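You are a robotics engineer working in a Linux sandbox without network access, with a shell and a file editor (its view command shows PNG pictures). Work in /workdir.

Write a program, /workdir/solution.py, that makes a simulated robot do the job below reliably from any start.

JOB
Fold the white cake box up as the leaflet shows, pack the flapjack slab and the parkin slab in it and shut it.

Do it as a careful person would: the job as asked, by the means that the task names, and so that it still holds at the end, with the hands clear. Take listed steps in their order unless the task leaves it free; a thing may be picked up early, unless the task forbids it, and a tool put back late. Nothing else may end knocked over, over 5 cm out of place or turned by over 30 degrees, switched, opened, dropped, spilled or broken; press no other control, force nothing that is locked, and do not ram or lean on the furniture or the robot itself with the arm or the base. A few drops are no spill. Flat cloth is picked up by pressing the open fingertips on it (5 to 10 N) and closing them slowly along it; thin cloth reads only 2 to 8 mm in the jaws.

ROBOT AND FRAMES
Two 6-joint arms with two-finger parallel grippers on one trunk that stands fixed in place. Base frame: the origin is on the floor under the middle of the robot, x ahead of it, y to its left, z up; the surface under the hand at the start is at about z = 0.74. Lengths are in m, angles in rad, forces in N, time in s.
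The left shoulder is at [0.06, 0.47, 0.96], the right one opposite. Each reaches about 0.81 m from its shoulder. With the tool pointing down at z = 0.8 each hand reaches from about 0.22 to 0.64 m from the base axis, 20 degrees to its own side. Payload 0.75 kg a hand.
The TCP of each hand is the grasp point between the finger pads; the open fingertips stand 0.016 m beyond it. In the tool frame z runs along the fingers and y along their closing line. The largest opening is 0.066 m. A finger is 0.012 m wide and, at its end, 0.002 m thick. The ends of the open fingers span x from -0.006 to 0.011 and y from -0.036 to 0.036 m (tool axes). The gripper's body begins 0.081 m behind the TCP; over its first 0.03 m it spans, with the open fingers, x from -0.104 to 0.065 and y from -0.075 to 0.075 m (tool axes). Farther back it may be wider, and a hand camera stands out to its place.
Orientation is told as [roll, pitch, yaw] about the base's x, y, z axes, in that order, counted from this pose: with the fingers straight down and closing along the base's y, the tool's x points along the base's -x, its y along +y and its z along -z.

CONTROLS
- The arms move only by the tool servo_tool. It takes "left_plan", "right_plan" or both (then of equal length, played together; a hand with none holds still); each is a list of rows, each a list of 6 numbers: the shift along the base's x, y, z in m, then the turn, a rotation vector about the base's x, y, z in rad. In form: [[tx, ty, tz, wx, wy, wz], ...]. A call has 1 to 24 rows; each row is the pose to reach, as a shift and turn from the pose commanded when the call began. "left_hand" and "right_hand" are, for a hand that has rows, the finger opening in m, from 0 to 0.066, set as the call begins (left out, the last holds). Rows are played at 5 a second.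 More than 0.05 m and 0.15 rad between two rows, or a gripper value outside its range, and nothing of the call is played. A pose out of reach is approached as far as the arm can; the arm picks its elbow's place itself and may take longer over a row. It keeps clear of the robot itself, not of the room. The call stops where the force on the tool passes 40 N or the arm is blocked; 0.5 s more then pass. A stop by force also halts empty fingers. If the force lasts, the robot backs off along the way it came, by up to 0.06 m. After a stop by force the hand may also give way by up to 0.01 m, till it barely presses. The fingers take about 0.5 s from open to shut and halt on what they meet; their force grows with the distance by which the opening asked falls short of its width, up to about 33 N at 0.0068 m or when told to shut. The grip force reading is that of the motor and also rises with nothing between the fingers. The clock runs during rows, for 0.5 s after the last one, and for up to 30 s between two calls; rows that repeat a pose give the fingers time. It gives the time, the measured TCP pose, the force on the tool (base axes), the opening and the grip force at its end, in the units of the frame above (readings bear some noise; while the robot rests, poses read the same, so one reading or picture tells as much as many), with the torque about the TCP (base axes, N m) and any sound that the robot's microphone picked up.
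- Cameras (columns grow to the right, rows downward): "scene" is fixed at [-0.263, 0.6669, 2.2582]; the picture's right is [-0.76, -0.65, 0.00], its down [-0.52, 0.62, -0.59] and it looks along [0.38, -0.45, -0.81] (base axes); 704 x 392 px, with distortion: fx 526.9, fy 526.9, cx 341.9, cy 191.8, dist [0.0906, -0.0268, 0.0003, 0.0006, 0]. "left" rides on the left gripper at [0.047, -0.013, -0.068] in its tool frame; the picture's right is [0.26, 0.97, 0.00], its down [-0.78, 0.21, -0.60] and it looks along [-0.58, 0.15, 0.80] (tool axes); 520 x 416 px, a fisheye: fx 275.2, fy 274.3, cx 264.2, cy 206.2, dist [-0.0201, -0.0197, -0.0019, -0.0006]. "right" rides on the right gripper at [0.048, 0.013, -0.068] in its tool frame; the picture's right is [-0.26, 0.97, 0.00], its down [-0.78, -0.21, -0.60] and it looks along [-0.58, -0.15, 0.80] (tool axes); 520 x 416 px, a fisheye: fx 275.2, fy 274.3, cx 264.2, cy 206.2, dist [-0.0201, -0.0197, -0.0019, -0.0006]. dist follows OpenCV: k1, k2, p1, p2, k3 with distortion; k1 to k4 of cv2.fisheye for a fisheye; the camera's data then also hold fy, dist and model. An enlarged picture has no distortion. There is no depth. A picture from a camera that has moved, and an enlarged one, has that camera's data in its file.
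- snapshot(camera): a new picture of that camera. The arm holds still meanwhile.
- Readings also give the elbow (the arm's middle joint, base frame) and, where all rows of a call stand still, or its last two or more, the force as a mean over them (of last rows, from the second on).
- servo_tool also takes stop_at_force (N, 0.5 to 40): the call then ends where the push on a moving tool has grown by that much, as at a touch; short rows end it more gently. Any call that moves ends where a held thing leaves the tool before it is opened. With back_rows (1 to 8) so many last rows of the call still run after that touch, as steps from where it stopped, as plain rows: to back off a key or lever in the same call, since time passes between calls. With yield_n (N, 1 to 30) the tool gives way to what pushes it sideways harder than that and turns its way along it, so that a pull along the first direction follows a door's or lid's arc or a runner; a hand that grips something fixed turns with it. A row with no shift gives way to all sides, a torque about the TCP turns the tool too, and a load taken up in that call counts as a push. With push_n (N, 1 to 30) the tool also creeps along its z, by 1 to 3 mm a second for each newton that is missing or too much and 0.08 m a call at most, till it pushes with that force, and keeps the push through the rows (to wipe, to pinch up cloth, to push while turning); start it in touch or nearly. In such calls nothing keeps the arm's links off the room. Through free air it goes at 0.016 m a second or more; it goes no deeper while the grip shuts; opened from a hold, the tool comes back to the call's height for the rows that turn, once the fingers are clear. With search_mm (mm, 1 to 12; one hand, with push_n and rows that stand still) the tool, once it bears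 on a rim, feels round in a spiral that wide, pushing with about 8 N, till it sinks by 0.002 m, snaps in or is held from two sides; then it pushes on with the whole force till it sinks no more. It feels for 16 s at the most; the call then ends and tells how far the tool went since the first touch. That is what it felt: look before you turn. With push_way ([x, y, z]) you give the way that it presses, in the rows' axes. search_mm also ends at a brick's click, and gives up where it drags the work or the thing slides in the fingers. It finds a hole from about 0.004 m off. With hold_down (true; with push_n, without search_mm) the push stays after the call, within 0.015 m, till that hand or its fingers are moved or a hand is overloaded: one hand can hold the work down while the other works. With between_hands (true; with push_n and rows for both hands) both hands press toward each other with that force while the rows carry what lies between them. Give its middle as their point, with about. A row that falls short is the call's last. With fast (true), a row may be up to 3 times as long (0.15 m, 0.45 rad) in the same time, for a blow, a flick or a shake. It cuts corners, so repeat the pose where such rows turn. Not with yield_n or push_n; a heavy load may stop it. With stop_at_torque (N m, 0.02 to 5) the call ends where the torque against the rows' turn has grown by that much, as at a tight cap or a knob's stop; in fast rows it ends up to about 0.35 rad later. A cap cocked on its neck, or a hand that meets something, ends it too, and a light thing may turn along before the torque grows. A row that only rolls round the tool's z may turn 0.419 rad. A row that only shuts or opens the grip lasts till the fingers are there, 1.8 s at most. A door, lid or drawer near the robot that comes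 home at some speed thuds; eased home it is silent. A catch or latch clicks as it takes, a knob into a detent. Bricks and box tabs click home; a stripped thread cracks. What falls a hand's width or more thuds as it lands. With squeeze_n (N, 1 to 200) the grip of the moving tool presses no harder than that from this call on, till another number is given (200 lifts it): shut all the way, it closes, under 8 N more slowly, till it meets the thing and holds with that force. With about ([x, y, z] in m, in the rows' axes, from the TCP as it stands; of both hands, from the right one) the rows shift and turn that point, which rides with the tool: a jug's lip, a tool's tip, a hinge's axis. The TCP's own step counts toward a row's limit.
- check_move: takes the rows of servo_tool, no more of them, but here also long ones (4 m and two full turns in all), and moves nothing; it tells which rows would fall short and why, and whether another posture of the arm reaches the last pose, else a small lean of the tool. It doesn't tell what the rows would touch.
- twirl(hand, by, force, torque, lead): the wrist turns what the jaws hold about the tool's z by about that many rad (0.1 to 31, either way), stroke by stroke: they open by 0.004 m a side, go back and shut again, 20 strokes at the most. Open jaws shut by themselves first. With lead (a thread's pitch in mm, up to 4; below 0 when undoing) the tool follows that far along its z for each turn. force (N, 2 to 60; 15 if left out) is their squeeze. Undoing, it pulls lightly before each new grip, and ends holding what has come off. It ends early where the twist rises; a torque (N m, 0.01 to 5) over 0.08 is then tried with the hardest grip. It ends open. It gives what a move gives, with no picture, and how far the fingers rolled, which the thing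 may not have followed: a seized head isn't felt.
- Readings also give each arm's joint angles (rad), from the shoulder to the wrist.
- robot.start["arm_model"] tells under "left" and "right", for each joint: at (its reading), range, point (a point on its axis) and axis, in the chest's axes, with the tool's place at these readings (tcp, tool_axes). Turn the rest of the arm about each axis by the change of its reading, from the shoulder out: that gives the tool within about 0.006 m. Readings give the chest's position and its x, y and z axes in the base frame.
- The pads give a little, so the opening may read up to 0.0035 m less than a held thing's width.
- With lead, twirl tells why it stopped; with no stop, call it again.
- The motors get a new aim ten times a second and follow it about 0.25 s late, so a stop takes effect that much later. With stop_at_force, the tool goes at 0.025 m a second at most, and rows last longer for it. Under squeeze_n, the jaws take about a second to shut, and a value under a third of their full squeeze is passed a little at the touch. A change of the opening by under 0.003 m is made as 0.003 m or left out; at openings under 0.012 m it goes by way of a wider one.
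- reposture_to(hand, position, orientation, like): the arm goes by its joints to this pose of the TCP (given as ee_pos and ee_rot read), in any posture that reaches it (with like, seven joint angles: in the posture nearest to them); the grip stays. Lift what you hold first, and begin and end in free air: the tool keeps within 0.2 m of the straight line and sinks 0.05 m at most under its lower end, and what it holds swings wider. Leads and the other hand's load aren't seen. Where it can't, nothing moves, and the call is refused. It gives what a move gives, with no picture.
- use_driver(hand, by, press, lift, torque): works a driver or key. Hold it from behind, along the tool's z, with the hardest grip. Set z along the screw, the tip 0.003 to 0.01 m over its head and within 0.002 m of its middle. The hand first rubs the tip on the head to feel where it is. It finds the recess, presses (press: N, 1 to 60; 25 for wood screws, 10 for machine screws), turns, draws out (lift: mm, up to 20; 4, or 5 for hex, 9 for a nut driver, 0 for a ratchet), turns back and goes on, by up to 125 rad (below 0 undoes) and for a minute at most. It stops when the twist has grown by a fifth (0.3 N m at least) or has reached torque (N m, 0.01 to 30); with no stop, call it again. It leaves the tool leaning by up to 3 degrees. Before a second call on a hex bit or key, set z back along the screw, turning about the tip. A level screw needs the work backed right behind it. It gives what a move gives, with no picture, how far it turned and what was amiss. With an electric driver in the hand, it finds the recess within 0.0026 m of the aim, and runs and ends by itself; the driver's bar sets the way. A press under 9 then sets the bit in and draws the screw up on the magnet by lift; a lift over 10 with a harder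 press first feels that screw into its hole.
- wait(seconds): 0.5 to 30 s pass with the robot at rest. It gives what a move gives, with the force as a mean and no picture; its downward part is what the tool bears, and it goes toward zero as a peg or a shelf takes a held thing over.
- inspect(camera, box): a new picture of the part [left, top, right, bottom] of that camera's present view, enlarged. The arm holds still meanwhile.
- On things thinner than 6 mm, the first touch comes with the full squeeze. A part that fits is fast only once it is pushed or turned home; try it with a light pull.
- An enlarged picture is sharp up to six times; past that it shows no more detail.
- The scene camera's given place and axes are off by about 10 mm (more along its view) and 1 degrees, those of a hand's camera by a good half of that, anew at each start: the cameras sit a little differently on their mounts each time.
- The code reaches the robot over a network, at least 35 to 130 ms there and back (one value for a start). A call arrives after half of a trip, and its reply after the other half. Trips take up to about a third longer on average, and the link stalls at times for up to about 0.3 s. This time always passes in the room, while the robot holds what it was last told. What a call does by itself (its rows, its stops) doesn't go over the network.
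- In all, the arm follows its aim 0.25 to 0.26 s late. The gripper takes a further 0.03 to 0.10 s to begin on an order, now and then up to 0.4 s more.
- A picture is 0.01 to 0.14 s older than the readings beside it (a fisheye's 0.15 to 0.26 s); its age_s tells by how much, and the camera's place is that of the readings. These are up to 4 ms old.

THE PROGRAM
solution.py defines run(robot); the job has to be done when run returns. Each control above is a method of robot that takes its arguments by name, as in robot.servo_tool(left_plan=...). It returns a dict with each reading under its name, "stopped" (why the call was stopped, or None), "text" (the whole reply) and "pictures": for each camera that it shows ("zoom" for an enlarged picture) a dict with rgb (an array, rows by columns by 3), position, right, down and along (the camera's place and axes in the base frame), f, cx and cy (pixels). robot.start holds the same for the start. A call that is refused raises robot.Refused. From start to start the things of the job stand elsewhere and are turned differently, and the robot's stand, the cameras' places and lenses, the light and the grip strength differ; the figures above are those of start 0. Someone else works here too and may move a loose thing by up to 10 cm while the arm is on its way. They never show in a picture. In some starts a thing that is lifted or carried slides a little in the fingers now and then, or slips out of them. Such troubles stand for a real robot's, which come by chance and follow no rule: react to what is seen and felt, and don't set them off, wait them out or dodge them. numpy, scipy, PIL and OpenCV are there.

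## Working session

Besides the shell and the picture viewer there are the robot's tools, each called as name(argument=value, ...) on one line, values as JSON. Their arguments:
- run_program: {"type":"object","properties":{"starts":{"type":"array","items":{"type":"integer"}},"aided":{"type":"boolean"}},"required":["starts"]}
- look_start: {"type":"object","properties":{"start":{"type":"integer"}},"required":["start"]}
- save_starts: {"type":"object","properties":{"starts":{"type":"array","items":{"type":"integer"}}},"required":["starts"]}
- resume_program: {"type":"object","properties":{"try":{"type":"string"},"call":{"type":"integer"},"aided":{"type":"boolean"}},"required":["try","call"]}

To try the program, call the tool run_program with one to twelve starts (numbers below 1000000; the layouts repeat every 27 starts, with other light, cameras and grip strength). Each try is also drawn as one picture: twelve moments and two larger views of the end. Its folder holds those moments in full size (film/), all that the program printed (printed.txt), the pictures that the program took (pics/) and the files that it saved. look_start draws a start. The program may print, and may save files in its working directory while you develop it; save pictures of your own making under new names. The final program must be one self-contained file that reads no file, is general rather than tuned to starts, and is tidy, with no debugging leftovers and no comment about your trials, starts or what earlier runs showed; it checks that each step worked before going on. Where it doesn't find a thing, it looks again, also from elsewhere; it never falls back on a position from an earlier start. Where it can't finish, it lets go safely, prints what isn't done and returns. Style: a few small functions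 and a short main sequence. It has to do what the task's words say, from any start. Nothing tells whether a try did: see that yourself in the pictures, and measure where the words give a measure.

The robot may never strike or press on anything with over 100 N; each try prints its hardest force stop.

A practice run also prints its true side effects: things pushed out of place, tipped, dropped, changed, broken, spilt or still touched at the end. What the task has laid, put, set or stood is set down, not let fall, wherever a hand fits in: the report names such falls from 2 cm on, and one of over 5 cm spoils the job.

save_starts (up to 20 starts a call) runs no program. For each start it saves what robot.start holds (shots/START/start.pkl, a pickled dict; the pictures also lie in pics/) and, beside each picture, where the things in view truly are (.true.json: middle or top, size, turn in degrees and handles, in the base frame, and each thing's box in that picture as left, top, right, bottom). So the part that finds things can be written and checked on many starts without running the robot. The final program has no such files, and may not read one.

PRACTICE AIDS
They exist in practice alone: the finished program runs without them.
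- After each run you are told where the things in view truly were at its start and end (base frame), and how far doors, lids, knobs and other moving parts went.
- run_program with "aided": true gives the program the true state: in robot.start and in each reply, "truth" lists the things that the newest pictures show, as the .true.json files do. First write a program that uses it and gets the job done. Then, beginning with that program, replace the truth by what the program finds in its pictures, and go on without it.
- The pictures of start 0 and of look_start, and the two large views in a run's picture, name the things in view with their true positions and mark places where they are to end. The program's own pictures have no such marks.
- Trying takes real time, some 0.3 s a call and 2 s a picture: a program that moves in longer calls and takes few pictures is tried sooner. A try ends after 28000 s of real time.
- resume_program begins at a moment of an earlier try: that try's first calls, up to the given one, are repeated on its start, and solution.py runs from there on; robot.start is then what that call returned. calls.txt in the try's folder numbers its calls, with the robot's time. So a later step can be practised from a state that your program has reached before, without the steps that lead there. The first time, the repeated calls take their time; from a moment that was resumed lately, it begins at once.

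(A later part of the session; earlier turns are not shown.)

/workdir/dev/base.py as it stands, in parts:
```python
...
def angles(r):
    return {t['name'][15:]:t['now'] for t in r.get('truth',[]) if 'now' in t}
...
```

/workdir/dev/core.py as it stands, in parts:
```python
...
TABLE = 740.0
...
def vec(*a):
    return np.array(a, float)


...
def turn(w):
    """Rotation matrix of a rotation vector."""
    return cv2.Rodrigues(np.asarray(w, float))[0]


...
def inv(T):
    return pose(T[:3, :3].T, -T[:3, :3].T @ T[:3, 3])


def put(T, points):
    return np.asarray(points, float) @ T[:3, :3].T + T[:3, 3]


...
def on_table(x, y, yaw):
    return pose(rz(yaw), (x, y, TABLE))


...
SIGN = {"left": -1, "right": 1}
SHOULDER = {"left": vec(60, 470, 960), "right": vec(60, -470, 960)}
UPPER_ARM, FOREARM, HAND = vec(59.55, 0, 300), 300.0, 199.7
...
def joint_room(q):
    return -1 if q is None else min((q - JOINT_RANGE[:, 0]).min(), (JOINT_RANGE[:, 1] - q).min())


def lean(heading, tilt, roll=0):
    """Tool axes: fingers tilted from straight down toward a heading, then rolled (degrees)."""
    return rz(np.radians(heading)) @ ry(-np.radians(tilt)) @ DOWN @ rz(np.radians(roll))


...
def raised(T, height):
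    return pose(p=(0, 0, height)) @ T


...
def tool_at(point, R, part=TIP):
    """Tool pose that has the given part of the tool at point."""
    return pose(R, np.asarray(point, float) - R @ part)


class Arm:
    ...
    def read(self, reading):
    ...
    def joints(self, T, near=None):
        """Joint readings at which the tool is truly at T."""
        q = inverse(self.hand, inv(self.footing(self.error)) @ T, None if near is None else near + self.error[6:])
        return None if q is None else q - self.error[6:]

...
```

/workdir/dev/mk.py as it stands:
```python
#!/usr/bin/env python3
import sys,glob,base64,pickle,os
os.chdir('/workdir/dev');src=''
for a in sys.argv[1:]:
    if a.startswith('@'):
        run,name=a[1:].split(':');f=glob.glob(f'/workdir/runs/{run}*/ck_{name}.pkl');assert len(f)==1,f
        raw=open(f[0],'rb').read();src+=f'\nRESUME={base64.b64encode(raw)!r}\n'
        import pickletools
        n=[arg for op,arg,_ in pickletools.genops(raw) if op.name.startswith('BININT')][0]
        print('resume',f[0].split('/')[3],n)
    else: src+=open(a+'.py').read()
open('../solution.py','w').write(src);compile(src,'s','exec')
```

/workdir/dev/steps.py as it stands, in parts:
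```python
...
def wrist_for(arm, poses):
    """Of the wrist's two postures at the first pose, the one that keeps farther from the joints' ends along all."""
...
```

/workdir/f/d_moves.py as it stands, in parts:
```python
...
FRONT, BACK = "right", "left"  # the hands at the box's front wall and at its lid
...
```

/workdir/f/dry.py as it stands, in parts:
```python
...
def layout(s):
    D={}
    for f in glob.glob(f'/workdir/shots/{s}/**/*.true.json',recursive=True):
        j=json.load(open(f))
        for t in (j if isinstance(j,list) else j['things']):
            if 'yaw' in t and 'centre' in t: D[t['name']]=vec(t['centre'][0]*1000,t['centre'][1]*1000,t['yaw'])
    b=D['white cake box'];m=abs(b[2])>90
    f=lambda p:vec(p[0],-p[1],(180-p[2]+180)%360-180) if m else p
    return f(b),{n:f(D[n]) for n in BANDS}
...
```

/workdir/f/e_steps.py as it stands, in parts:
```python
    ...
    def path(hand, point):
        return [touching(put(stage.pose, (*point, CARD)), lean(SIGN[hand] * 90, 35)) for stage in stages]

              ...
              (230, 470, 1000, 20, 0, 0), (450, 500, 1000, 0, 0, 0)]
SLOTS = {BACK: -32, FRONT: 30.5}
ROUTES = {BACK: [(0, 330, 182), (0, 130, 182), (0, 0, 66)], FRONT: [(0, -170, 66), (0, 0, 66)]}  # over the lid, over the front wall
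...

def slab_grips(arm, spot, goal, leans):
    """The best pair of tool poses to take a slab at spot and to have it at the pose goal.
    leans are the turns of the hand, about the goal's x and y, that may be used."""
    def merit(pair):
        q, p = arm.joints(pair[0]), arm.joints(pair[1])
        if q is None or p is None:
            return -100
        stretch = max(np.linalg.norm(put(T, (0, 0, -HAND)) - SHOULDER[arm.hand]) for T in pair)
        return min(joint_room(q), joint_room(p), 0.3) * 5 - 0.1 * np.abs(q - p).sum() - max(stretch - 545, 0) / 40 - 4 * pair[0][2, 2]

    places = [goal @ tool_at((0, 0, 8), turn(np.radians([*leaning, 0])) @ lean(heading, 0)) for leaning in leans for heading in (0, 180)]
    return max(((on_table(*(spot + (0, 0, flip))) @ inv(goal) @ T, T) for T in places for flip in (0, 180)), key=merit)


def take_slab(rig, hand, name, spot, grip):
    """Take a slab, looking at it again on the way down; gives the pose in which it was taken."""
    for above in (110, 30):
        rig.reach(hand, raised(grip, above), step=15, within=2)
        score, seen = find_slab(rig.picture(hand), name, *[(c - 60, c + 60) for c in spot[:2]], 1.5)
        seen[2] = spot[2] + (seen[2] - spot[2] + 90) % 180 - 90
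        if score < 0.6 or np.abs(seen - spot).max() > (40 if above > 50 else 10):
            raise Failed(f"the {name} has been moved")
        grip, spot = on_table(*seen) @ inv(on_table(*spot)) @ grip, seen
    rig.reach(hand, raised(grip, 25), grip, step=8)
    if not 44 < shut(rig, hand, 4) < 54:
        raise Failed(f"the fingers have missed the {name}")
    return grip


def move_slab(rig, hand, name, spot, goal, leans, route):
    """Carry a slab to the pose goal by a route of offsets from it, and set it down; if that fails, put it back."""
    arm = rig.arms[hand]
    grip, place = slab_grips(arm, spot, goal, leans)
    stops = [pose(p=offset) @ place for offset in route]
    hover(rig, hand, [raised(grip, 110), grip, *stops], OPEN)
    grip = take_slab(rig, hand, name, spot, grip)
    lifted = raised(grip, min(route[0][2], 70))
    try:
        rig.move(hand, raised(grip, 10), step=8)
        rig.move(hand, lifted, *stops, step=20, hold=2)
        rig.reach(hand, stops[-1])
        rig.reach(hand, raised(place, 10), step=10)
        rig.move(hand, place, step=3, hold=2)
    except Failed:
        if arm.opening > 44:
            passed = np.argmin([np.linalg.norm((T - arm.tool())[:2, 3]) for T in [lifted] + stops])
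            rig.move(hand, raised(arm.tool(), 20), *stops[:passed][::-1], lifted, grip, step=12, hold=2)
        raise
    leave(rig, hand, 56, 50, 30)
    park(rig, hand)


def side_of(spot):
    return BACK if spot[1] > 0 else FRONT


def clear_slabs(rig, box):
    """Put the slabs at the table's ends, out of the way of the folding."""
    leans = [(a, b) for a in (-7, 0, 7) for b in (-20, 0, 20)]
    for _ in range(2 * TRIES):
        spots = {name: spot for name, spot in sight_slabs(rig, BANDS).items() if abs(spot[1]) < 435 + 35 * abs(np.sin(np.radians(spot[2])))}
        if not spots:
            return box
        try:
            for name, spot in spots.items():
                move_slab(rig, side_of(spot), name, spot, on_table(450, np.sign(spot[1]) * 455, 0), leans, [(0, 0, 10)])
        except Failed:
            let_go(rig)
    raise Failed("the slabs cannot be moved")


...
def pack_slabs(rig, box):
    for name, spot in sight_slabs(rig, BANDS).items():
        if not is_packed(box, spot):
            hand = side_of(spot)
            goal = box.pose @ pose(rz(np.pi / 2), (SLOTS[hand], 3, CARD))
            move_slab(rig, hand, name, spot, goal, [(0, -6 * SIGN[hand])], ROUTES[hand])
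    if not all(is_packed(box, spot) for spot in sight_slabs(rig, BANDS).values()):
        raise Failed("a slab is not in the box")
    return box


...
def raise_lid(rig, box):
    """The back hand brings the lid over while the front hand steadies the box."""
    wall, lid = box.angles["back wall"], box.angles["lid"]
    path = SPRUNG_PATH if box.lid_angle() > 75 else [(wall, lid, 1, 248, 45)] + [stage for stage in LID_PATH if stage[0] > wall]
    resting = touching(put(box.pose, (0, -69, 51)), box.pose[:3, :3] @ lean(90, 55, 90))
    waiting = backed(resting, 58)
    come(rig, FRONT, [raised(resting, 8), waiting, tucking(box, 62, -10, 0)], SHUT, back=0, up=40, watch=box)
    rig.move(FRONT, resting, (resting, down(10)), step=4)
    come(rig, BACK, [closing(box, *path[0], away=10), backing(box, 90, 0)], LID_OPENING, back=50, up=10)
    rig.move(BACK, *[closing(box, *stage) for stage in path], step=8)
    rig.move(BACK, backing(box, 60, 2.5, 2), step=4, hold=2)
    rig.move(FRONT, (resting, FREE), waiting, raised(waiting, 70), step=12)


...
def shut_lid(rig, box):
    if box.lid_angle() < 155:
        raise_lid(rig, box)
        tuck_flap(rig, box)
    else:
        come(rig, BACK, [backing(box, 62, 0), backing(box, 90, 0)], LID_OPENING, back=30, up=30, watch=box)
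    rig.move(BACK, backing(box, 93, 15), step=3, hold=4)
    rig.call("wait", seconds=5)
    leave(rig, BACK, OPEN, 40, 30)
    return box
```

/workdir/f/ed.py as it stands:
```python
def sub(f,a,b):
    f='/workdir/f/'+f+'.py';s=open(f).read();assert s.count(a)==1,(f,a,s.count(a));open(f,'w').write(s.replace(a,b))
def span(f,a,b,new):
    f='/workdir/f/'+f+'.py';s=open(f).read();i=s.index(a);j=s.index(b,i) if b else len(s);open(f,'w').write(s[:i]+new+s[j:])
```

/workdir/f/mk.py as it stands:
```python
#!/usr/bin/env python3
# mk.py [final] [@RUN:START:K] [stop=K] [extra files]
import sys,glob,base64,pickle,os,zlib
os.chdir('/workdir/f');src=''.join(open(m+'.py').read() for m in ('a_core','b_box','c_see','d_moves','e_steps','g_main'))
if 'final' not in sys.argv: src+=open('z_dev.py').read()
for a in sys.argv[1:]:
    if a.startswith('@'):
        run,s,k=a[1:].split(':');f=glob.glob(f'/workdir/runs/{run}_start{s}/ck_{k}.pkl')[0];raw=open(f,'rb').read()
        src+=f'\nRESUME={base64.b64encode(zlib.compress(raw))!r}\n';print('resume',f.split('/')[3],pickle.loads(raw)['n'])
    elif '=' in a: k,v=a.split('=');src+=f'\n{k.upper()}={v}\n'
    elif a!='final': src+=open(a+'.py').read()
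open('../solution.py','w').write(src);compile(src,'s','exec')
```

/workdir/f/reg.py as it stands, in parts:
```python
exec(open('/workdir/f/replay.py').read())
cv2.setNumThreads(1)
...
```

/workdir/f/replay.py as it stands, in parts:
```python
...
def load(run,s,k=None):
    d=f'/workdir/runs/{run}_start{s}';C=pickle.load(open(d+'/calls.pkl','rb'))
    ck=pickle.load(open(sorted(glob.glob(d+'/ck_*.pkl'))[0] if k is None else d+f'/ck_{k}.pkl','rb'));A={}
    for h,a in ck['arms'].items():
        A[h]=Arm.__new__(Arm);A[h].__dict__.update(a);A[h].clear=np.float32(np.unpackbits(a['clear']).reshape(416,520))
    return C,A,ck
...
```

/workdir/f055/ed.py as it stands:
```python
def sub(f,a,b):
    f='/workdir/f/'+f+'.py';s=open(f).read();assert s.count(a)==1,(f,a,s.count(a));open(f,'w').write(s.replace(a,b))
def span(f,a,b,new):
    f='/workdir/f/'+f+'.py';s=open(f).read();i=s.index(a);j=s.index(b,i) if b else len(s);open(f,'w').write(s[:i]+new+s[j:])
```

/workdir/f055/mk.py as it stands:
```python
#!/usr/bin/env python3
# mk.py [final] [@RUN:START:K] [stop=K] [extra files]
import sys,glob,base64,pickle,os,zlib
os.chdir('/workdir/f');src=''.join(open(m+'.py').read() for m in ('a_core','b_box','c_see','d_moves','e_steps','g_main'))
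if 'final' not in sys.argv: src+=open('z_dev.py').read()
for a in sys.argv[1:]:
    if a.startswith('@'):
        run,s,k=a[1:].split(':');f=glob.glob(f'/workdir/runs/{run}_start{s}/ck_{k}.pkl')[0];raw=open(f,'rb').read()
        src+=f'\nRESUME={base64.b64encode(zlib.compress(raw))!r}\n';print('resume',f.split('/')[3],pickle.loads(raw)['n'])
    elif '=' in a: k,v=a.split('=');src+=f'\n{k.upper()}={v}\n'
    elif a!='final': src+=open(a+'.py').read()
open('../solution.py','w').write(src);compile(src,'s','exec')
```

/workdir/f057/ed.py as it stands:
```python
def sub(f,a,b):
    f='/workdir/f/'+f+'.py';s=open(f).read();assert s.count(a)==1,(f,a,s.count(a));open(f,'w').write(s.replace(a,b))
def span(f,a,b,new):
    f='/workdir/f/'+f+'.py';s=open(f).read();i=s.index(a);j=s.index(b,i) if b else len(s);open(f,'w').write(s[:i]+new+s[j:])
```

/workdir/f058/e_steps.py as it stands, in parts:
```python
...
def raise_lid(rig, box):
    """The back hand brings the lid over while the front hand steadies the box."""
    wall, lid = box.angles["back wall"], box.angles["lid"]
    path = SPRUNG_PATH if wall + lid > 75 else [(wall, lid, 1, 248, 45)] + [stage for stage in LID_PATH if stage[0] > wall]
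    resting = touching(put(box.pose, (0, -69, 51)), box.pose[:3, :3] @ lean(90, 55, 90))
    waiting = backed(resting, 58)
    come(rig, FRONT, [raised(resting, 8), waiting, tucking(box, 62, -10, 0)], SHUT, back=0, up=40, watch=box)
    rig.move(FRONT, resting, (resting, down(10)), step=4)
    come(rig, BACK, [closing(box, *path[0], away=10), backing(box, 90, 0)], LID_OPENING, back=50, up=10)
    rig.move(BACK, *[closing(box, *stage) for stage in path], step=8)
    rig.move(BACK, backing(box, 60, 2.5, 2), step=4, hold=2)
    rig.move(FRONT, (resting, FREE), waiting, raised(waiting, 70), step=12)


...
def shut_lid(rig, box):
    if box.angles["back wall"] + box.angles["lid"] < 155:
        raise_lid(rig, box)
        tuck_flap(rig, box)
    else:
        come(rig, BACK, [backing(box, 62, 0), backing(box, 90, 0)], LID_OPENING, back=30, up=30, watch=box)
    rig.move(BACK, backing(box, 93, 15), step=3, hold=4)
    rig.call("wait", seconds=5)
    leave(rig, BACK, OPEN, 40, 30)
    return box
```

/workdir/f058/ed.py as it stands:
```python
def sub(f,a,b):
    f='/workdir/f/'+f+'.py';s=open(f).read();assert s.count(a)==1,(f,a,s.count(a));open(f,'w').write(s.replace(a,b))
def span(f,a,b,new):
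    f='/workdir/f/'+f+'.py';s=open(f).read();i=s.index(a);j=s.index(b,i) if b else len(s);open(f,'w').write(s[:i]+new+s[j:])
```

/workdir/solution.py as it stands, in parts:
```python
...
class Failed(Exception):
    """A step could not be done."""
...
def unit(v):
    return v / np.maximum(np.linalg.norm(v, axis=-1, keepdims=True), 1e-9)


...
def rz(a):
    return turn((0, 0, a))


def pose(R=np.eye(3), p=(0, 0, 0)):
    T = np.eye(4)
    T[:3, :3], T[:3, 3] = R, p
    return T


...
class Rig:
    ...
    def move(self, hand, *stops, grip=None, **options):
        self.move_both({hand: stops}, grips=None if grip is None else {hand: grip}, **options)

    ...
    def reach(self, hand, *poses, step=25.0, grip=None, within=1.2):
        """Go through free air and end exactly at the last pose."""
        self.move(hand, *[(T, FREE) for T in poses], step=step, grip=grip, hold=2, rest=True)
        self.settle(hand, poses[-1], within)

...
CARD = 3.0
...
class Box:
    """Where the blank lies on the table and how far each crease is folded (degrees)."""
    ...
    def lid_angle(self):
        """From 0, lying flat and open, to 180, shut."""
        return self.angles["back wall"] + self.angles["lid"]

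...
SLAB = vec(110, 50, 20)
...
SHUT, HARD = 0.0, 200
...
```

```bash
cd /workdir; cmp solution.py final_059.py && echo same; sed -n '560,708p' runs/059_start41/calls.txt | awk '{printf "%s:%s:%s ", $1,$2,substr($4,1,4)}'; echo; ls runs | tail -14; du -sh runs
```

```text
same
560:1098.3:serv 561:1099.7:serv 562:1102.5:serv 563:1103.5:serv 564:1108.8:serv 565:1110.6:serv 566:1112.0:serv 567:1113.4:serv 568:1114.8:serv 569:1116.2:serv 570:1118.5:serv 571:1120.1:serv 572:1121.5:serv 573:1123.1:serv 574:1124.5:serv 575:1126.3:serv 576:1127.9:serv 577:1130.0:serv 578:1132.4:serv 579:1134.1:repo 580:1138.5:serv 581:1138.6:snap 582:1143.0:serv 583:1143.9:snap 584:1144.0:snap 585:1147.3:repo 586:1149.5:serv 587:1149.6:snap 588:1151.5:serv 589:1152.8:serv 590:1154.2:serv 591:1155.8:serv 592:1159.4:repo 593:1161.2:serv 594:1162.7:serv 595:1165.3:serv 596:1166.7:serv 597:1168.1:serv 598:1169.5:serv 599:1174.9:serv 600:1177.8:serv 601:1179.4:serv 602:1182.6:serv 603:1185.1:serv 604:1186.9:serv 605:1190.1:serv 606:1191.3:serv 607:1192.7:serv 608:1195.5:serv 609:1196.9:serv 610:1198.5:serv 611:1199.9:serv 612:1201.5:serv 613:1203.5:serv 614:1209.0:wait 615:1210.8:serv 616:1212.6:serv 617:1214.8:serv 618:1219.3:repo 619:1221.5:serv 620:1223.5:repo 621:1223.5:snap 622:1223.6:snap 623:1232.1:repo 624:1234.3:serv 625:1234.4:snap 626:1236.0:serv 627:1238.0:serv 628:1239.4:serv 629:1240.8:serv 630:1242.2:serv 631:1245.0:serv 632:1250.6:wait 633:1252.4:serv 634:1254.2:serv 635:1256.3:serv 636:1260.9:repo 637:1260.9:snap 638:1261.0:snap 639:1267.7:repo 640:1269.8:serv 641:1269.9:snap 642:1271.8:serv 643:1273.2:serv 644:1274.8:serv 645:1278.6:repo 646:1280.8:serv 647:1282.2:serv 648:1284.7:serv 649:1287.9:serv 650:1289.5:serv 651:1292.7:serv 652:1295.1:serv 653:1296.5:serv 654:1298.1:serv 655:1301.1:serv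 656:1302.3:serv 657:1303.9:serv 658:1307.3:serv 659:1308.7:serv 660:1310.3:serv 661:1311.7:serv 662:1313.2:serv 663:1315.2:serv 664:1320.8:wait 665:1322.6:serv 666:1324.2:serv 667:1326.5:serv 668:1331.1:repo 669:1333.3:serv 670:1335.2:repo 671:1335.3:snap 672:1335.4:snap 673:1341.5:repo 674:1343.7:serv 675:1343.8:snap 676:1345.6:serv 677:1347.0:serv 678:1348.6:serv 679:1352.4:repo 680:1354.6:serv 681:1356.0:serv 682:1358.6:serv 683:1360.0:serv 684:1363.2:serv 685:1364.8:serv 686:1368.0:serv 687:1370.4:serv 688:1372.0:serv 689:1375.0:serv 690:1376.2:serv 691:1377.6:serv 692:1380.4:serv 693:1381.8:serv 694:1383.4:serv 695:1384.8:serv 696:1386.4:serv 697:1388.4:serv 698:1393.9:wait 699:1395.7:serv 700:1397.5:serv 701:1399.9:serv 702:1404.7:repo 703:1406.9:serv 704:1408.8:repo 705:1408.9:snap 706:1409.0:snap 707:1415.1:serv 708:1415.9:repo 
058_start5
058_start52
059_start30
059_start31
059_start33
059_start36
059_start37
059_start38
059_start41
059_start43
059_start49
059_start51
059_start54
059_start56
407M	runs
```

View /workdir/runs/059_start41/film.png

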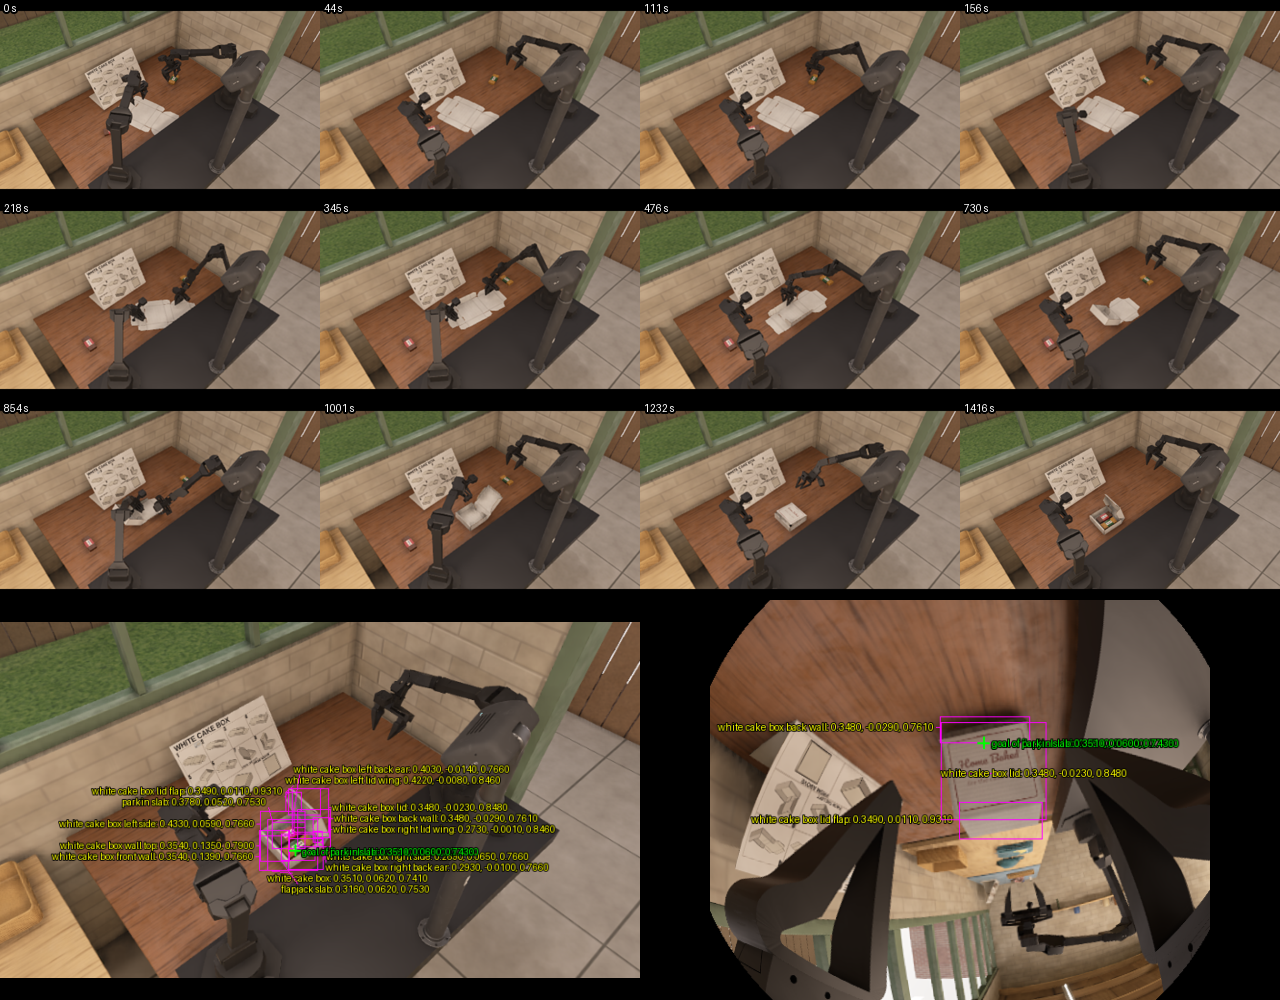

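View /workdir/runs/059_start54/film.png

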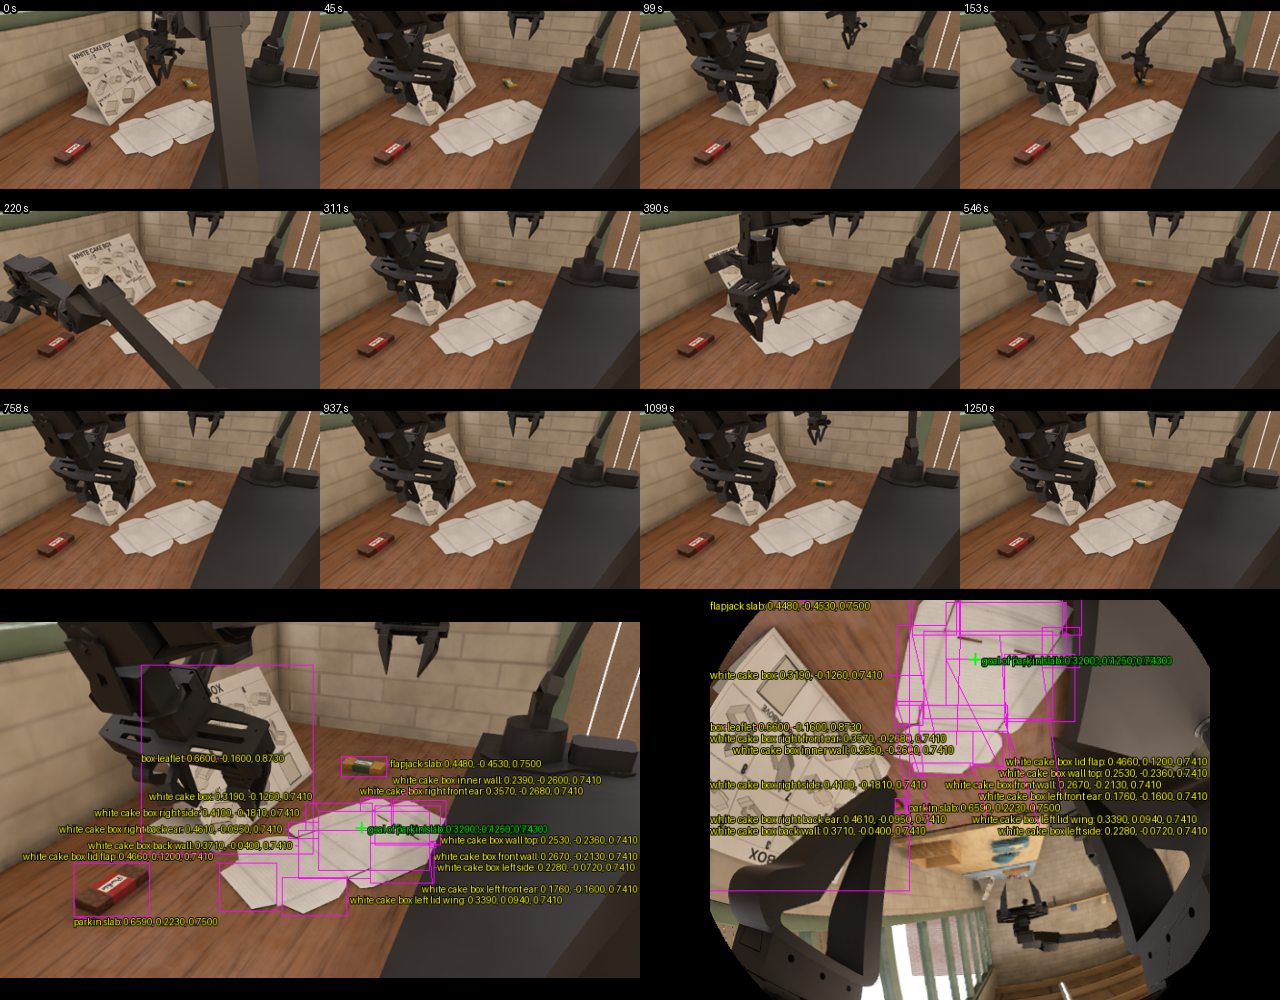

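```bash
cd /workdir/f; ls ../shots | wc -l; cat > slabreach.py <<'E'
exec(open('/workdir/f/replay.py').read())
C,A,ck=load('058',1,0)
for a in A.values(): a.error=np.zeros(12)
def ok(spot,leans):
    arm=A[side_of(spot)];goal=on_table(450,np.sign(spot[1])*455,0)
    grip,place=slab_grips(arm,vec(*spot),goal,leans)
    try: wrist_for(arm,[raised(grip,110),grip,raised(place,10)])
    except Failed: return None
    return np.degrees(np.arccos(-grip[2,2])).round(),np.linalg.norm(put(grip,(0,0,-HAND))-SHOULDER[arm.hand]).round()
OLD=[(a,b) for a in (-7,0,7) for b in (-20,0,20)]
NEW=globals().get('SLAB_LEANS',OLD)
print('start 54:',ok((659,223,88),OLD),ok((659,223,88),NEW))
P=[]
for s in range(27):
    T={}
    for f in glob.glob(f'/workdir/shots/{s}/**/*.true.json',recursive=True):
        J=json.load(open(f))
        for t in (J if isinstance(J,list) else J.get('things',[])):
            if 'slab' in t['name'] and 'centre' in t and 'goal' not in t['name']: T[t['name']]=(t['centre'][0]*1000,t['centre'][1]*1000)
    P+=T.values()
print(len(P),sorted(round(np.hypot(x-60,abs(y)-470)) for x,y in P)[-10:],'min |y|',min(abs(y) for x,y in P),'min x',min(x for x,y in P))
rng=np.random.default_rng(0);bad=[0,0];N=0;ch=0
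for x,y in P:
    for k in range(12):
        a,r=rng.uniform(0,6.3),rng.uniform(40,100);s=(x+r*np.cos(a),y+r*np.sin(a),rng.uniform(0,180));N+=1
        o,n=ok(s,OLD),ok(s,NEW);bad[0]+=o is None;bad[1]+=n is None;ch+=o is not None and o!=n
        if n is None: print(np.round(s),end=' ')
print(N,bad,'changed',ch)
E
python3 slabreach.py
```

```text
31
start 54: None None
54 [499, 501, 505, 510, 511, 519, 530, 539, 540, 578] min |y| 229.0 min x 251.0
648 [0, 0] changed 0
```

```bash
cd /workdir/f; python3 - <<'E'
exec(open('ed.py').read())
span('e_steps','def slab_grips(','def take_slab(','''def slab_grips(arm, spot, goal, leans):
    """The best pair of tool poses to take a slab at spot and to have it at the pose goal. leans are the ways in which
    it may be held: the turns of the hand about the goal's x and y, and how far along the slab from its middle."""
    def merit(pair):
        q, p = arm.joints(pair[0]), arm.joints(pair[1])
        if q is None or p is None or pair[0][2, 0] < -0.45:  # out of reach, or the camera would hang under the hand
            return -100
        stretch = max(np.linalg.norm(put(T, (0, 0, -HAND)) - SHOULDER[arm.hand]) for T in pair)
        awkward = 4 * pair[0][2, 2] + 1.5 * (pair[0][2, 2] > -0.9) + np.linalg.norm((pair[1] - goal)[:2, 3]) / 25
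        return min(joint_room(q), joint_room(p), 0.3) * 5 - 0.1 * np.abs(q - p).sum() - max(stretch - 545, 0) / 40 - awkward

    places = [goal @ tool_at((along, 0, 8), turn(np.radians([a, b, 0])) @ lean(heading, 0)) for a, b, along in leans for heading in (0, 180)]
    return max(((on_table(*(spot + (0, 0, flip))) @ inv(goal) @ T, T) for T in places for flip in (0, 180)), key=merit)


''')
sub('e_steps','''    leans = [(a, b) for a in (-7, 0, 7) for b in (-20, 0, 20)]
''','')
sub('e_steps','455, 0), leans, [(0, 0, 10)])','455, 0), SLAB_LEANS, [(0, 0, 10)])')
sub('e_steps','SLOTS = {BACK','SLAB_LEANS = [(a, b, along) for a in (-7, 0, 7) for b in (-35, -20, 0, 20, 35) for along in (-25, 0, 25)]\nSLOTS = {BACK')
sub('e_steps','[(0, -6 * SIGN[hand])]','[(0, -6 * SIGN[hand], 0)]')
E
sed -i 's/^OLD=.*/OLD=[(a,b,0) for a in (-7,0,7) for b in (-20,0,20)]/; s/range(12):/range(2):/' slabreach.py
cat >> slabreach.py <<'E'
for R in (590,610,630,650,670):
    s=(60+R*np.cos(.39),470-R*np.sin(.39))
    print(R,''.join('o' if ok((*s,y),OLD) else ('n' if ok((*s,y),NEW) else '.') for y in range(0,180,5)))
arm=A['left'];g,p=slab_grips(arm,vec(659,223,88),on_table(450,455,0),NEW);print(g.round(2)[:3],arm.joints(g),arm.joints(p))
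body=[(x,y,z) for x in (-104,65) for y in (-75,75) for z in (-81,-111)];print('lowest body corner',put(g,body)[:,2].min()-TABLE,'tips',put(g,[(x,y,16) for x in(-6,11) for y in(-36,36)])[:,2]-TABLE)
E
python3 slabreach.py
```

```text
start 54: None None
54 [499, 501, 505, 510, 511, 519, 530, 539, 540, 578] min |y| 229.0 min x 251.0
108 [0, 0] changed 1
590 oooooooooooooooooooooooooooooooooooo
610 oooooooooooooooooooooooooooooooooooo
630 .ooooooooooo....oooooooooooooooooooo
650 .oooooooo..........oooooooooooooooon
670 .ooonnn..............nnnooooooonnon.
[[ -0.1  -1.    0.1 657.6]
 [ -0.9   0.   -0.3 231.4]
 [  0.3  -0.1  -0.9 760.8]] [0.3 1.3 0.5 0.3 1.2 1.7] [-0.   0.7  1.6  0.1  1.2 -0.1]
lowest body corner 51.91294494251747 tips [ 8.2 -0.4 14.   5.4]
```

```bash
cd /workdir/f; python3 - <<'E'
exec(open('ed.py').read())
sub('e_steps','''        if q is None or p is None or pair[0][2, 0] < -0.45:  # out of reach, or the camera would hang under the hand
            return -100
''','''        if min(map(joint_room, (q, p, arm.joints(raised(pair[0], 110))))) < 0.05 or pair[0][2, 0] < -0.45:
            return -100  # out of reach, or the camera would hang under the hand
''')
E
python3 slabreach.py
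```

```text
start 54: None None
54 [499, 501, 505, 510, 511, 519, 530, 539, 540, 578] min |y| 229.0 min x 251.0
108 [0, 0] changed 1
590 oooooooooooooooooooooooooooooooooooo
610 oooooooooooooooooooooooooooooooooooo
630 .ooooooooooo.....ooooooooooooooooooo
650 .ooooooonn.........nooooooooooooooon
670 .onnnnnn............nnnnnnnooonnnnn.
[[  0.   -1.    0.1 656.1]
 [ -0.8   0.1   0.6 192.3]
 [ -0.6  -0.1  -0.8 762.1]] None [-0.   0.4  2.5  2.8  0.4 -2.8]
lowest body corner 42.14280832922793 tips [16.7  8.4  7.  -1.3]
```

```bash
cd /workdir/f; cat > /tmp/a.py <<'E'
exec(open('/workdir/f/slabreach.py').read().split('OLD=')[0])
arm=A['left'];goal=on_table(450,455,0);spot=vec(659,223,88)
for a,b,along in SLAB_LEANS:
  for h in (0,180):
    for flip in (0,180):
        T=goal@tool_at((along,0,8),turn(np.radians([a,b,0]))@lean(h,0));G=on_table(*(spot+(0,0,flip)))@inv(goal)@T
        if abs(b)==35 and arm.joints(raised(G,110)) is not None and G[2,0]>0 and a: print(a,b,along,h,flip,arm.joints(G),arm.joints(raised(G,110)),arm.joints(T))
E
python3 /tmp/a.py
```

```text
-7 35 -25 0 0 [0.2 1.3 0.5 0.6 1.1 1.6] [0.2 1.1 0.5 0.6 1.3 1.7] [-0.   0.8  1.4  0.1  1.5 -0.1]
-7 35 0 0 0 [0.2 1.2 0.6 0.6 1.1 1.5] [0.2 1.1 0.6 0.6 1.3 1.6] [-0.   0.9  1.3  0.1  1.6 -0.1]
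-7 35 25 0 0 [0.2 1.2 0.7 0.7 1.1 1.5] [0.2 1.  0.6 0.6 1.3 1.6] [-0.   1.   1.1  0.1  1.6 -0. ]
7 -35 -25 180 180 [0.2 1.2 0.7 0.7 1.1 1.5] [0.2 1.  0.6 0.6 1.3 1.6] [ 0.2  0.4  2.5 -2.6  0.4 -0.4]
7 -35 0 180 180 [0.2 1.2 0.6 0.6 1.1 1.5] [0.2 1.1 0.6 0.6 1.3 1.6] [ 0.1  0.4  2.4 -2.5  0.4 -0.5]
7 -35 25 180 180 [0.2 1.3 0.5 0.6 1.1 1.6] [0.2 1.1 0.5 0.6 1.3 1.7] [ 0.1  0.5  2.3 -2.5  0.3 -0.6]
```

```bash
cd /workdir/f; cp ../f058/e_steps.py e_steps.py; python3 - <<'E'
exec(open('ed.py').read())
sub('e_steps','''    if box.angles["back wall"] + box.angles["lid"] < 155:''','''    if box.lid_angle() < 155:''')
sub('e_steps','SPRUNG_PATH if wall + lid > 75 else','SPRUNG_PATH if box.lid_angle() > 75 else')
E
./mk.py final; cmp ../solution.py ../final_059.py && echo "back to 059"; python3 - <<'E'
exec(open('ed.py').read())
span('e_steps','def slab_grips(','def take_slab(','''def slab_grips(arm, spot, goal, leans):
    """The best pair of tool poses to take a slab at spot and to have it at the pose goal, if any is in reach.
    leans are the turns of the hand, about the goal's x and y, that may be used."""
    def room(pair):
        return min(joint_room(arm.joints(T)) for T in (*pair, raised(pair[0], 110)))

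    def merit(pair):
        q, p = map(arm.joints, pair)
        stretch = max(np.linalg.norm(put(T, (0, 0, -HAND)) - SHOULDER[arm.hand]) for T in pair)
        return min(room(pair), 0.3) * 5 - 0.1 * np.abs(q - p).sum() - max(stretch - 545, 0) / 40 - 4 * pair[0][2, 2]

    places = [goal @ tool_at((0, 0, 8), turn(np.radians([*leaning, 0])) @ lean(heading, 0)) for leaning in leans for heading in (0, 180)]
    pairs = [(on_table(*(spot + (0, 0, flip))) @ inv(goal) @ T, T) for T in places for flip in (0, 180)]
    return max((pair for pair in pairs if room(pair) > 0.04), key=merit, default=None)


def draw_in(rig, hand, spot):
    """Hook the shut fingers behind a slab and draw it toward the shoulder."""
    out = unit(vec(*(spot[:2] - SHOULDER[hand][:2]), 0))
    heading = np.degrees(np.arctan2(out[1], out[0]))
    beyond = SLAB[1] / 2 / max(abs(np.sin(np.radians(spot[2] - heading))), 0.42) + 20
    hook = tool_at(vec(*spot[:2], TABLE + 11) + out * beyond, lean(heading, 38))
    drawn = pose(p=-out * 80) @ hook
    come(rig, hand, [hook, drawn], SHUT, back=0, up=50, within=2)
    rig.move(hand, drawn, hold=2)
    rig.move(hand, pose(p=out * 8) @ raised(drawn, 10), raised(drawn, 70), step=10)


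''')
sub('e_steps','''    grip, place = slab_grips(arm, spot, goal, leans)
''','''    pair = slab_grips(arm, spot, goal, leans)
    if not pair:
        draw_in(rig, hand, spot)
        raise Failed(f"the {name} is out of reach")
    grip, place = pair
''')
E
cat > slabreach.py <<'E'
exec(open('/workdir/f/replay.py').read())
C,A,ck=load('058',1,0)
for a in A.values(): a.error=np.zeros(12)
L=[(a,b) for a in (-7,0,7) for b in (-20,0,20)];arm=A['left']
class Stop(Exception): pass
def come(rig,hand,path,*a,**k): raise Stop(min(joint_room(arm.joints(T)) for T in path+[raised(path[0],50)]))
def ok(s):
    if slab_grips(arm,vec(*s),on_table(450,455,0),L): return 'o'
    try: draw_in(None,'left',vec(*s))
    except Stop as e: return 'h' if e.args[0]>0 else '.'
print(ok((659,223,88)),ok((585,229,87)))
for R in (570,590,610,630,650,670,680):
    s=(60+R*np.cos(.39),470-R*np.sin(.39));print(R,''.join(ok((*s,y)) for y in range(0,180,5)))
print([bool(slab_grips(A[h],vec(x,y,yaw),Box((343,-12,0)).pose@pose(rz(np.pi/2),(SLOTS[h],3,CARD)),[(0,-6*SIGN[h])])) for h,y in (('left',452),('right',-452)) for x in (250,450,560) for yaw in (0,45,90,135)])
E
python3 slabreach.py; ./mk.py stop=1
```

```text
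back to 059
h o
570 oooooooooooooooooooooooooooooooooooo
590 oooooooooooooooooooooooooooooooooooo
610 oooooooooooooooooooooooooooooooooooo
630 ooooooooooohhhhhhooooooooooooooooooo
650 oooooooohhhhhhhhhhhhoooooooooooooooo
670 oo......hhhhhhhhhhhh......oooo....oo
680 ....................................
[True, True, True, True, True, True, True, True, True, True, True, True, True, True, True, True, True, True, True, True, True, True, True, True]
```

```bash
cd /workdir/f; sed -i 's/lean(heading, 38))/lean(heading, 43))/' e_steps.py; python3 slabreach.py | head -8; ./mk.py stop=1 "detail=('draw_in',)"
```

```text
h o
570 oooooooooooooooooooooooooooooooooooo
590 oooooooooooooooooooooooooooooooooooo
610 oooooooooooooooooooooooooooooooooooo
630 ooooooooooo......ooooooooooooooooooo
650 oooooooohhhhhhhhhhhhoooooooooooooooo
670 oo..hhhhhhhhhhhhhhhhhhhh..oooo....oo
680 .......hhhhhhhhhhhhhh...............
```

run_program(starts=[41,54], aided=true)

```text
start 41: the program ran to its end; ended at 196 s after 96 calls; force stops 0; side effects: none; picture: runs/060_start41/film.png
truly, at the start (base frame, m): white cake box middle [0.431, 0.036, 0.741], turned 108.0 degrees; flapjack slab middle [0.528, -0.381, 0.75], turned 112.0 degrees; white cake box inside top [0.429, 0.035, 0.743], turned 108.0 degrees; parkin slab middle [0.44, 0.287, 0.75], turned -109.0 degrees; white cake box left back ear middle [0.369, -0.096, 0.741], turned to 0.0 degrees (shut 90.0, open 0.0); white cake box left lid wing middle [0.272, -0.118, 0.741], turned to 0.0 degrees (shut 90.0, open 0.0); white cake box left side middle [0.465, -0.064, 0.741], turned to -0.0 degrees (shut 90.0, open 0.0); white cake box right back ear middle [0.303, 0.104, 0.741], turned to 0.0 degrees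 (shut 90.0, open 0.0); white cake box right side middle [0.398, 0.136, 0.741], turned to 0.0 degrees (shut 90.0, open 0.0); white cake box back wall middle [0.335, 0.004, 0.741], turned to -0.0 degrees (shut 90.0, open 0.0); white cake box lid middle [0.245, -0.026, 0.741], turned to 0.0 degrees (shut 90.0, open 0.0); white cake box right lid wing middle [0.212, 0.063, 0.741], turned to 0.0 degrees (shut 90.0, open 0.0); white cake box right front ear middle [0.495, 0.168, 0.741], turned to -0.0 degrees (shut 90.0, open 0.0); white cake box left front ear middle [0.562, -0.032, 0.741], turned to -0.0 degrees (shut 90.0, open 0.0); white cake box lid flap middle [0.159, -0.055, 0.741], turned to 0.0 degrees (shut 90.0, open 0.0); white cake box front wall middle [0.527, 0.068, 0.741], turned to -0.0 degrees (shut 90.0, open 0.0)
truly, at the end (base frame, m): white cake box middle [0.431, 0.036, 0.741], turned 108.0 degrees; flapjack slab middle [0.454, -0.451, 0.75], turned 180.0 degrees; white cake box inside top [0.429, 0.035, 0.743], turned 108.0 degrees; parkin slab middle [0.451, 0.456, 0.75], turned 0.0 degrees; white cake box right side middle [0.398, 0.136, 0.741], turned to 0.0 degrees (shut 90.0, open 0.0); white cake box left lid wing middle [0.272, -0.118, 0.741], turned to 0.0 degrees (shut 90.0, open 0.0); white cake box right front ear middle [0.495, 0.168, 0.741], turned to -0.0 degrees (shut 90.0, open 0.0); white cake box right back ear middle [0.303, 0.104, 0.741], turned to 0.0 degrees (shut 90.0, open 0.0); white cake box left back ear middle [0.369, -0.096, 0.741], turned to 0.0 degrees (shut 90.0, open 0.0); white cake box left side middle [0.465, -0.064, 0.741], turned to -0.0 degrees (shut 90.0, open 0.0); white cake box right lid wing middle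 [0.212, 0.063, 0.741], turned to 0.0 degrees (shut 90.0, open 0.0); white cake box lid middle [0.245, -0.026, 0.741], turned to 0.0 degrees (shut 90.0, open 0.0); white cake box front wall middle [0.527, 0.068, 0.741], turned to -0.0 degrees (shut 90.0, open 0.0); white cake box lid flap middle [0.159, -0.055, 0.741], turned to 0.0 degrees (shut 90.0, open 0.0)
truly, parts that move: white cake box left back ear turns from 90 (shut) to 0 (open) degrees: 0 at the start, 0 to 0 on the way, 0 at the end; white cake box left lid wing turns from 90 (shut) to 0 (open) degrees: 0 at the start, 0 to 0 on the way, 0 at the end; white cake box left side turns from 90 (shut) to 0 (open) degrees: -0 at the start, -0 to -0 on the way, -0 at the end; white cake box right back ear turns from 90 (shut) to 0 (open) degrees: 0 at the start, 0 to 0 on the way, 0 at the end; white cake box right side turns from 90 (shut) to 0 (open) degrees: 0 at the start, 0 to 0 on the way, 0 at the end; white cake box back wall turns from 90 (shut) to 0 (open) degrees: -0 at the start, -0 to -0 on the way, -0 at the end; white cake box lid turns from 90 (shut) to 0 (open) degrees: 0 at the start, 0 to 0 on the way, 0 at the end; white cake box right lid wing turns from 90 (shut) to 0 (open) degrees: 0 at the start, 0 to 0 on the way, 0 at the end

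start 54: the program ran to its end; ended at 284 s after 132 calls; force stops 0; side effects: none; picture: runs/060_start54/film.png
truly, at the start (base frame, m): white cake box middle [0.319, -0.126, 0.741], turned -31.0 degrees; flapjack slab middle [0.408, -0.459, 0.75], turned -51.0 degrees; white cake box inside top [0.32, -0.125, 0.743], turned -31.0 degrees; parkin slab middle [0.585, 0.229, 0.75], turned 87.0 degrees; white cake box left lid wing middle [0.339, 0.094, 0.741], turned to 0.0 degrees (shut 90.0, open 0.0); white cake box lid middle [0.42, 0.042, 0.741], turned to 0.0 degrees (shut 90.0, open 0.0); white cake box left back ear middle [0.28, 0.014, 0.741], turned to 0.0 degrees (shut 90.0, open 0.0); white cake box back wall middle [0.371, -0.04, 0.741], turned to -0.0 degrees (shut 90.0, open 0.0); white cake box lid flap middle [0.466, 0.12, 0.741], turned to 0.0 degrees (shut 90.0, open 0.0); white cake box right lid wing middle [0.503, -0.004, 0.741], turned to 0.0 degrees (shut 90.0, open 0.0); white cake box left side middle [0.228, -0.072, 0.741], turned to -0.0 degrees (shut 90.0, open 0.0); white cake box right back ear middle [0.461, -0.095, 0.741], turned to 0.0 degrees (shut 90.0, open 0.0); white cake box right front ear middle [0.357, -0.268, 0.741], turned to -0.0 degrees (shut 90.0, open 0.0); white cake box wall top middle [0.253, -0.236, 0.741], turned to -0.0 degrees (shut 90.0, open 0.0); white cake box front wall middle [0.267, -0.213, 0.741], turned to -0.0 degrees (shut 90.0, open 0.0); white cake box inner wall middle [0.239, -0.26, 0.741], turned to 0.0 degrees (shut 90.0, open 0.0)
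truly, at the end (base frame, m): white cake box middle [0.319, -0.126, 0.741], turned -31.0 degrees; flapjack slab middle [0.45, -0.452, 0.75], turned 0.0 degrees; white cake box inside top [0.32, -0.125, 0.743], turned -31.0 degrees; parkin slab middle [0.444, 0.457, 0.75], turned 0.0 degrees; white cake box right front ear middle [0.357, -0.268, 0.741], turned to -0.0 degrees (shut 90.0, open 0.0); white cake box inner wall middle [0.239, -0.26, 0.741], turned to 0.0 degrees (shut 90.0, open 0.0); white cake box wall top middle [0.253, -0.236, 0.741], turned to -0.0 degrees (shut 90.0, open 0.0); white cake box front wall middle [0.267, -0.213, 0.741], turned to -0.0 degrees (shut 90.0, open 0.0); white cake box right side middle [0.41, -0.181, 0.741], turned to -0.0 degrees (shut 90.0, open 0.0); white cake box left front ear middle [0.176, -0.16, 0.741], turned to -0.0 degrees (shut 90.0, open 0.0); white cake box left lid wing middle [0.339, 0.094, 0.741], turned to 0.0 degrees (shut 90.0, open 0.0); white cake box lid flap middle [0.466, 0.12, 0.741], turned to 0.0 degrees (shut 90.0, open 0.0); white cake box right back ear middle [0.461, -0.095, 0.741], turned to 0.0 degrees (shut 90.0, open 0.0); white cake box left side middle [0.228, -0.072, 0.741], turned to -0.0 degrees (shut 90.0, open 0.0); box leaflet middle [0.66, -0.16, 0.873], turned -91.0 degrees; white cake box back wall middle [0.371, -0.04, 0.741], turned to -0.0 degrees (shut 90.0, open 0.0)
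truly, parts that move: white cake box left lid wing turns from 90 (shut) to 0 (open) degrees: 0 at the start, 0 to 0 on the way, 0 at the end; white cake box lid turns from 90 (shut) to 0 (open) degrees: 0 at the start, 0 to 0 on the way, 0 at the end; white cake box left back ear turns from 90 (shut) to 0 (open) degrees: 0 at the start, 0 to 0 on the way, 0 at the end; white cake box back wall turns from 90 (shut) to 0 (open) degrees: -0 at the start, -0 to -0 on the way, -0 at the end; white cake box lid flap turns from 90 (shut) to 0 (open) degrees: 0 at the start, 0 to 0 on the way, 0 at the end; white cake box right lid wing turns from 90 (shut) to 0 (open) degrees: 0 at the start, 0 to 0 on the way, 0 at the end; white cake box left side turns from 90 (shut) to 0 (open) degrees: -0 at the start, -0 to -0 on the way, -0 at the end; white cake box right back ear turns from 90 (shut) to 0 (open) degrees: 0 at the start, 0 to 0 on the way, 0 at the end
```

```bash
cd /workdir/f; cat ../runs/060_start54/log.txt ../runs/060_start54/detail.txt ../runs/060_start41/log.txt | cut -c1-200; python3 - <<'E'
import pickle,numpy as np
for n,name,who,kw,r in pickle.load(open('/workdir/runs/060_start54/calls.pkl','rb')):
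    if 'draw_in' in who and 'left_ee_pos' in r: print(n,r['time'],name,who[-2:],r['left_ee_pos'],r['left_ft_force'],np.round(np.delete(r['left_joint angles'],2),2))
E
cat c.py
```

```text
40 survey [ 321.2 -127.9  -31. ]  [ 2.3 -1.5 -0.1] edge 0.0
40 == 0 clearing the table t=80 min=1
55  slabs [ 406. -460.  130.] [582. 224.  88.]
89  FAILED Failed('the parkin slab has been moved') ['move_slab', 'take_slab']
99  slabs [646. 296.  90.] [ 446. -452.  178.]
130  slabs [446. 452.   0.] [ 446. -452.  178.]
132  look [ 321. -128.  -31.] 0.93 err [ 0.1 -0.3 -0.1]
132 DONE t=283 real=296
40 survey [432.4 -34.6  71.7] M [1.2 1.2 0.1] edge 0.0
40 == 0 clearing the table t=79 min=1
46  slabs [522. 384.  68.] [ 438. -288.  110.]
94  slabs [450. 452.   2.] [ 446. -452.  178.]
96  look [432. -35.  72.] 0.83 err [-0.1  0.   0.1]
96 DONE t=195 real=219
#!/usr/bin/env python3
# c.py RUN START FROM TO : calls
import sys,pickle,numpy as np
np.set_printoptions(precision=1,suppress=True,linewidth=220)
C=pickle.load(open(f'/workdir/runs/{sys.argv[1]}_start{sys.argv[2]}/calls.pkl','rb'))
for n,name,who,k,r in C:
    if int(sys.argv[3])<=n<=int(sys.argv[4]):
        s=f"{n} {r.get('time',0):.0f} {name[:4]} {'/'.join(who[-3:])}"
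        if 'left_ee_pos' in r:
            for h in (sys.argv[5:] or ['left','right']): s+=f" {h[0]}{np.round(np.array(r[h+'_ee_pos'])*1000)} F{np.round(r[h+'_ft_force'])} w{r[h+'_opening']*1000:.0f}"
        print(s)
```

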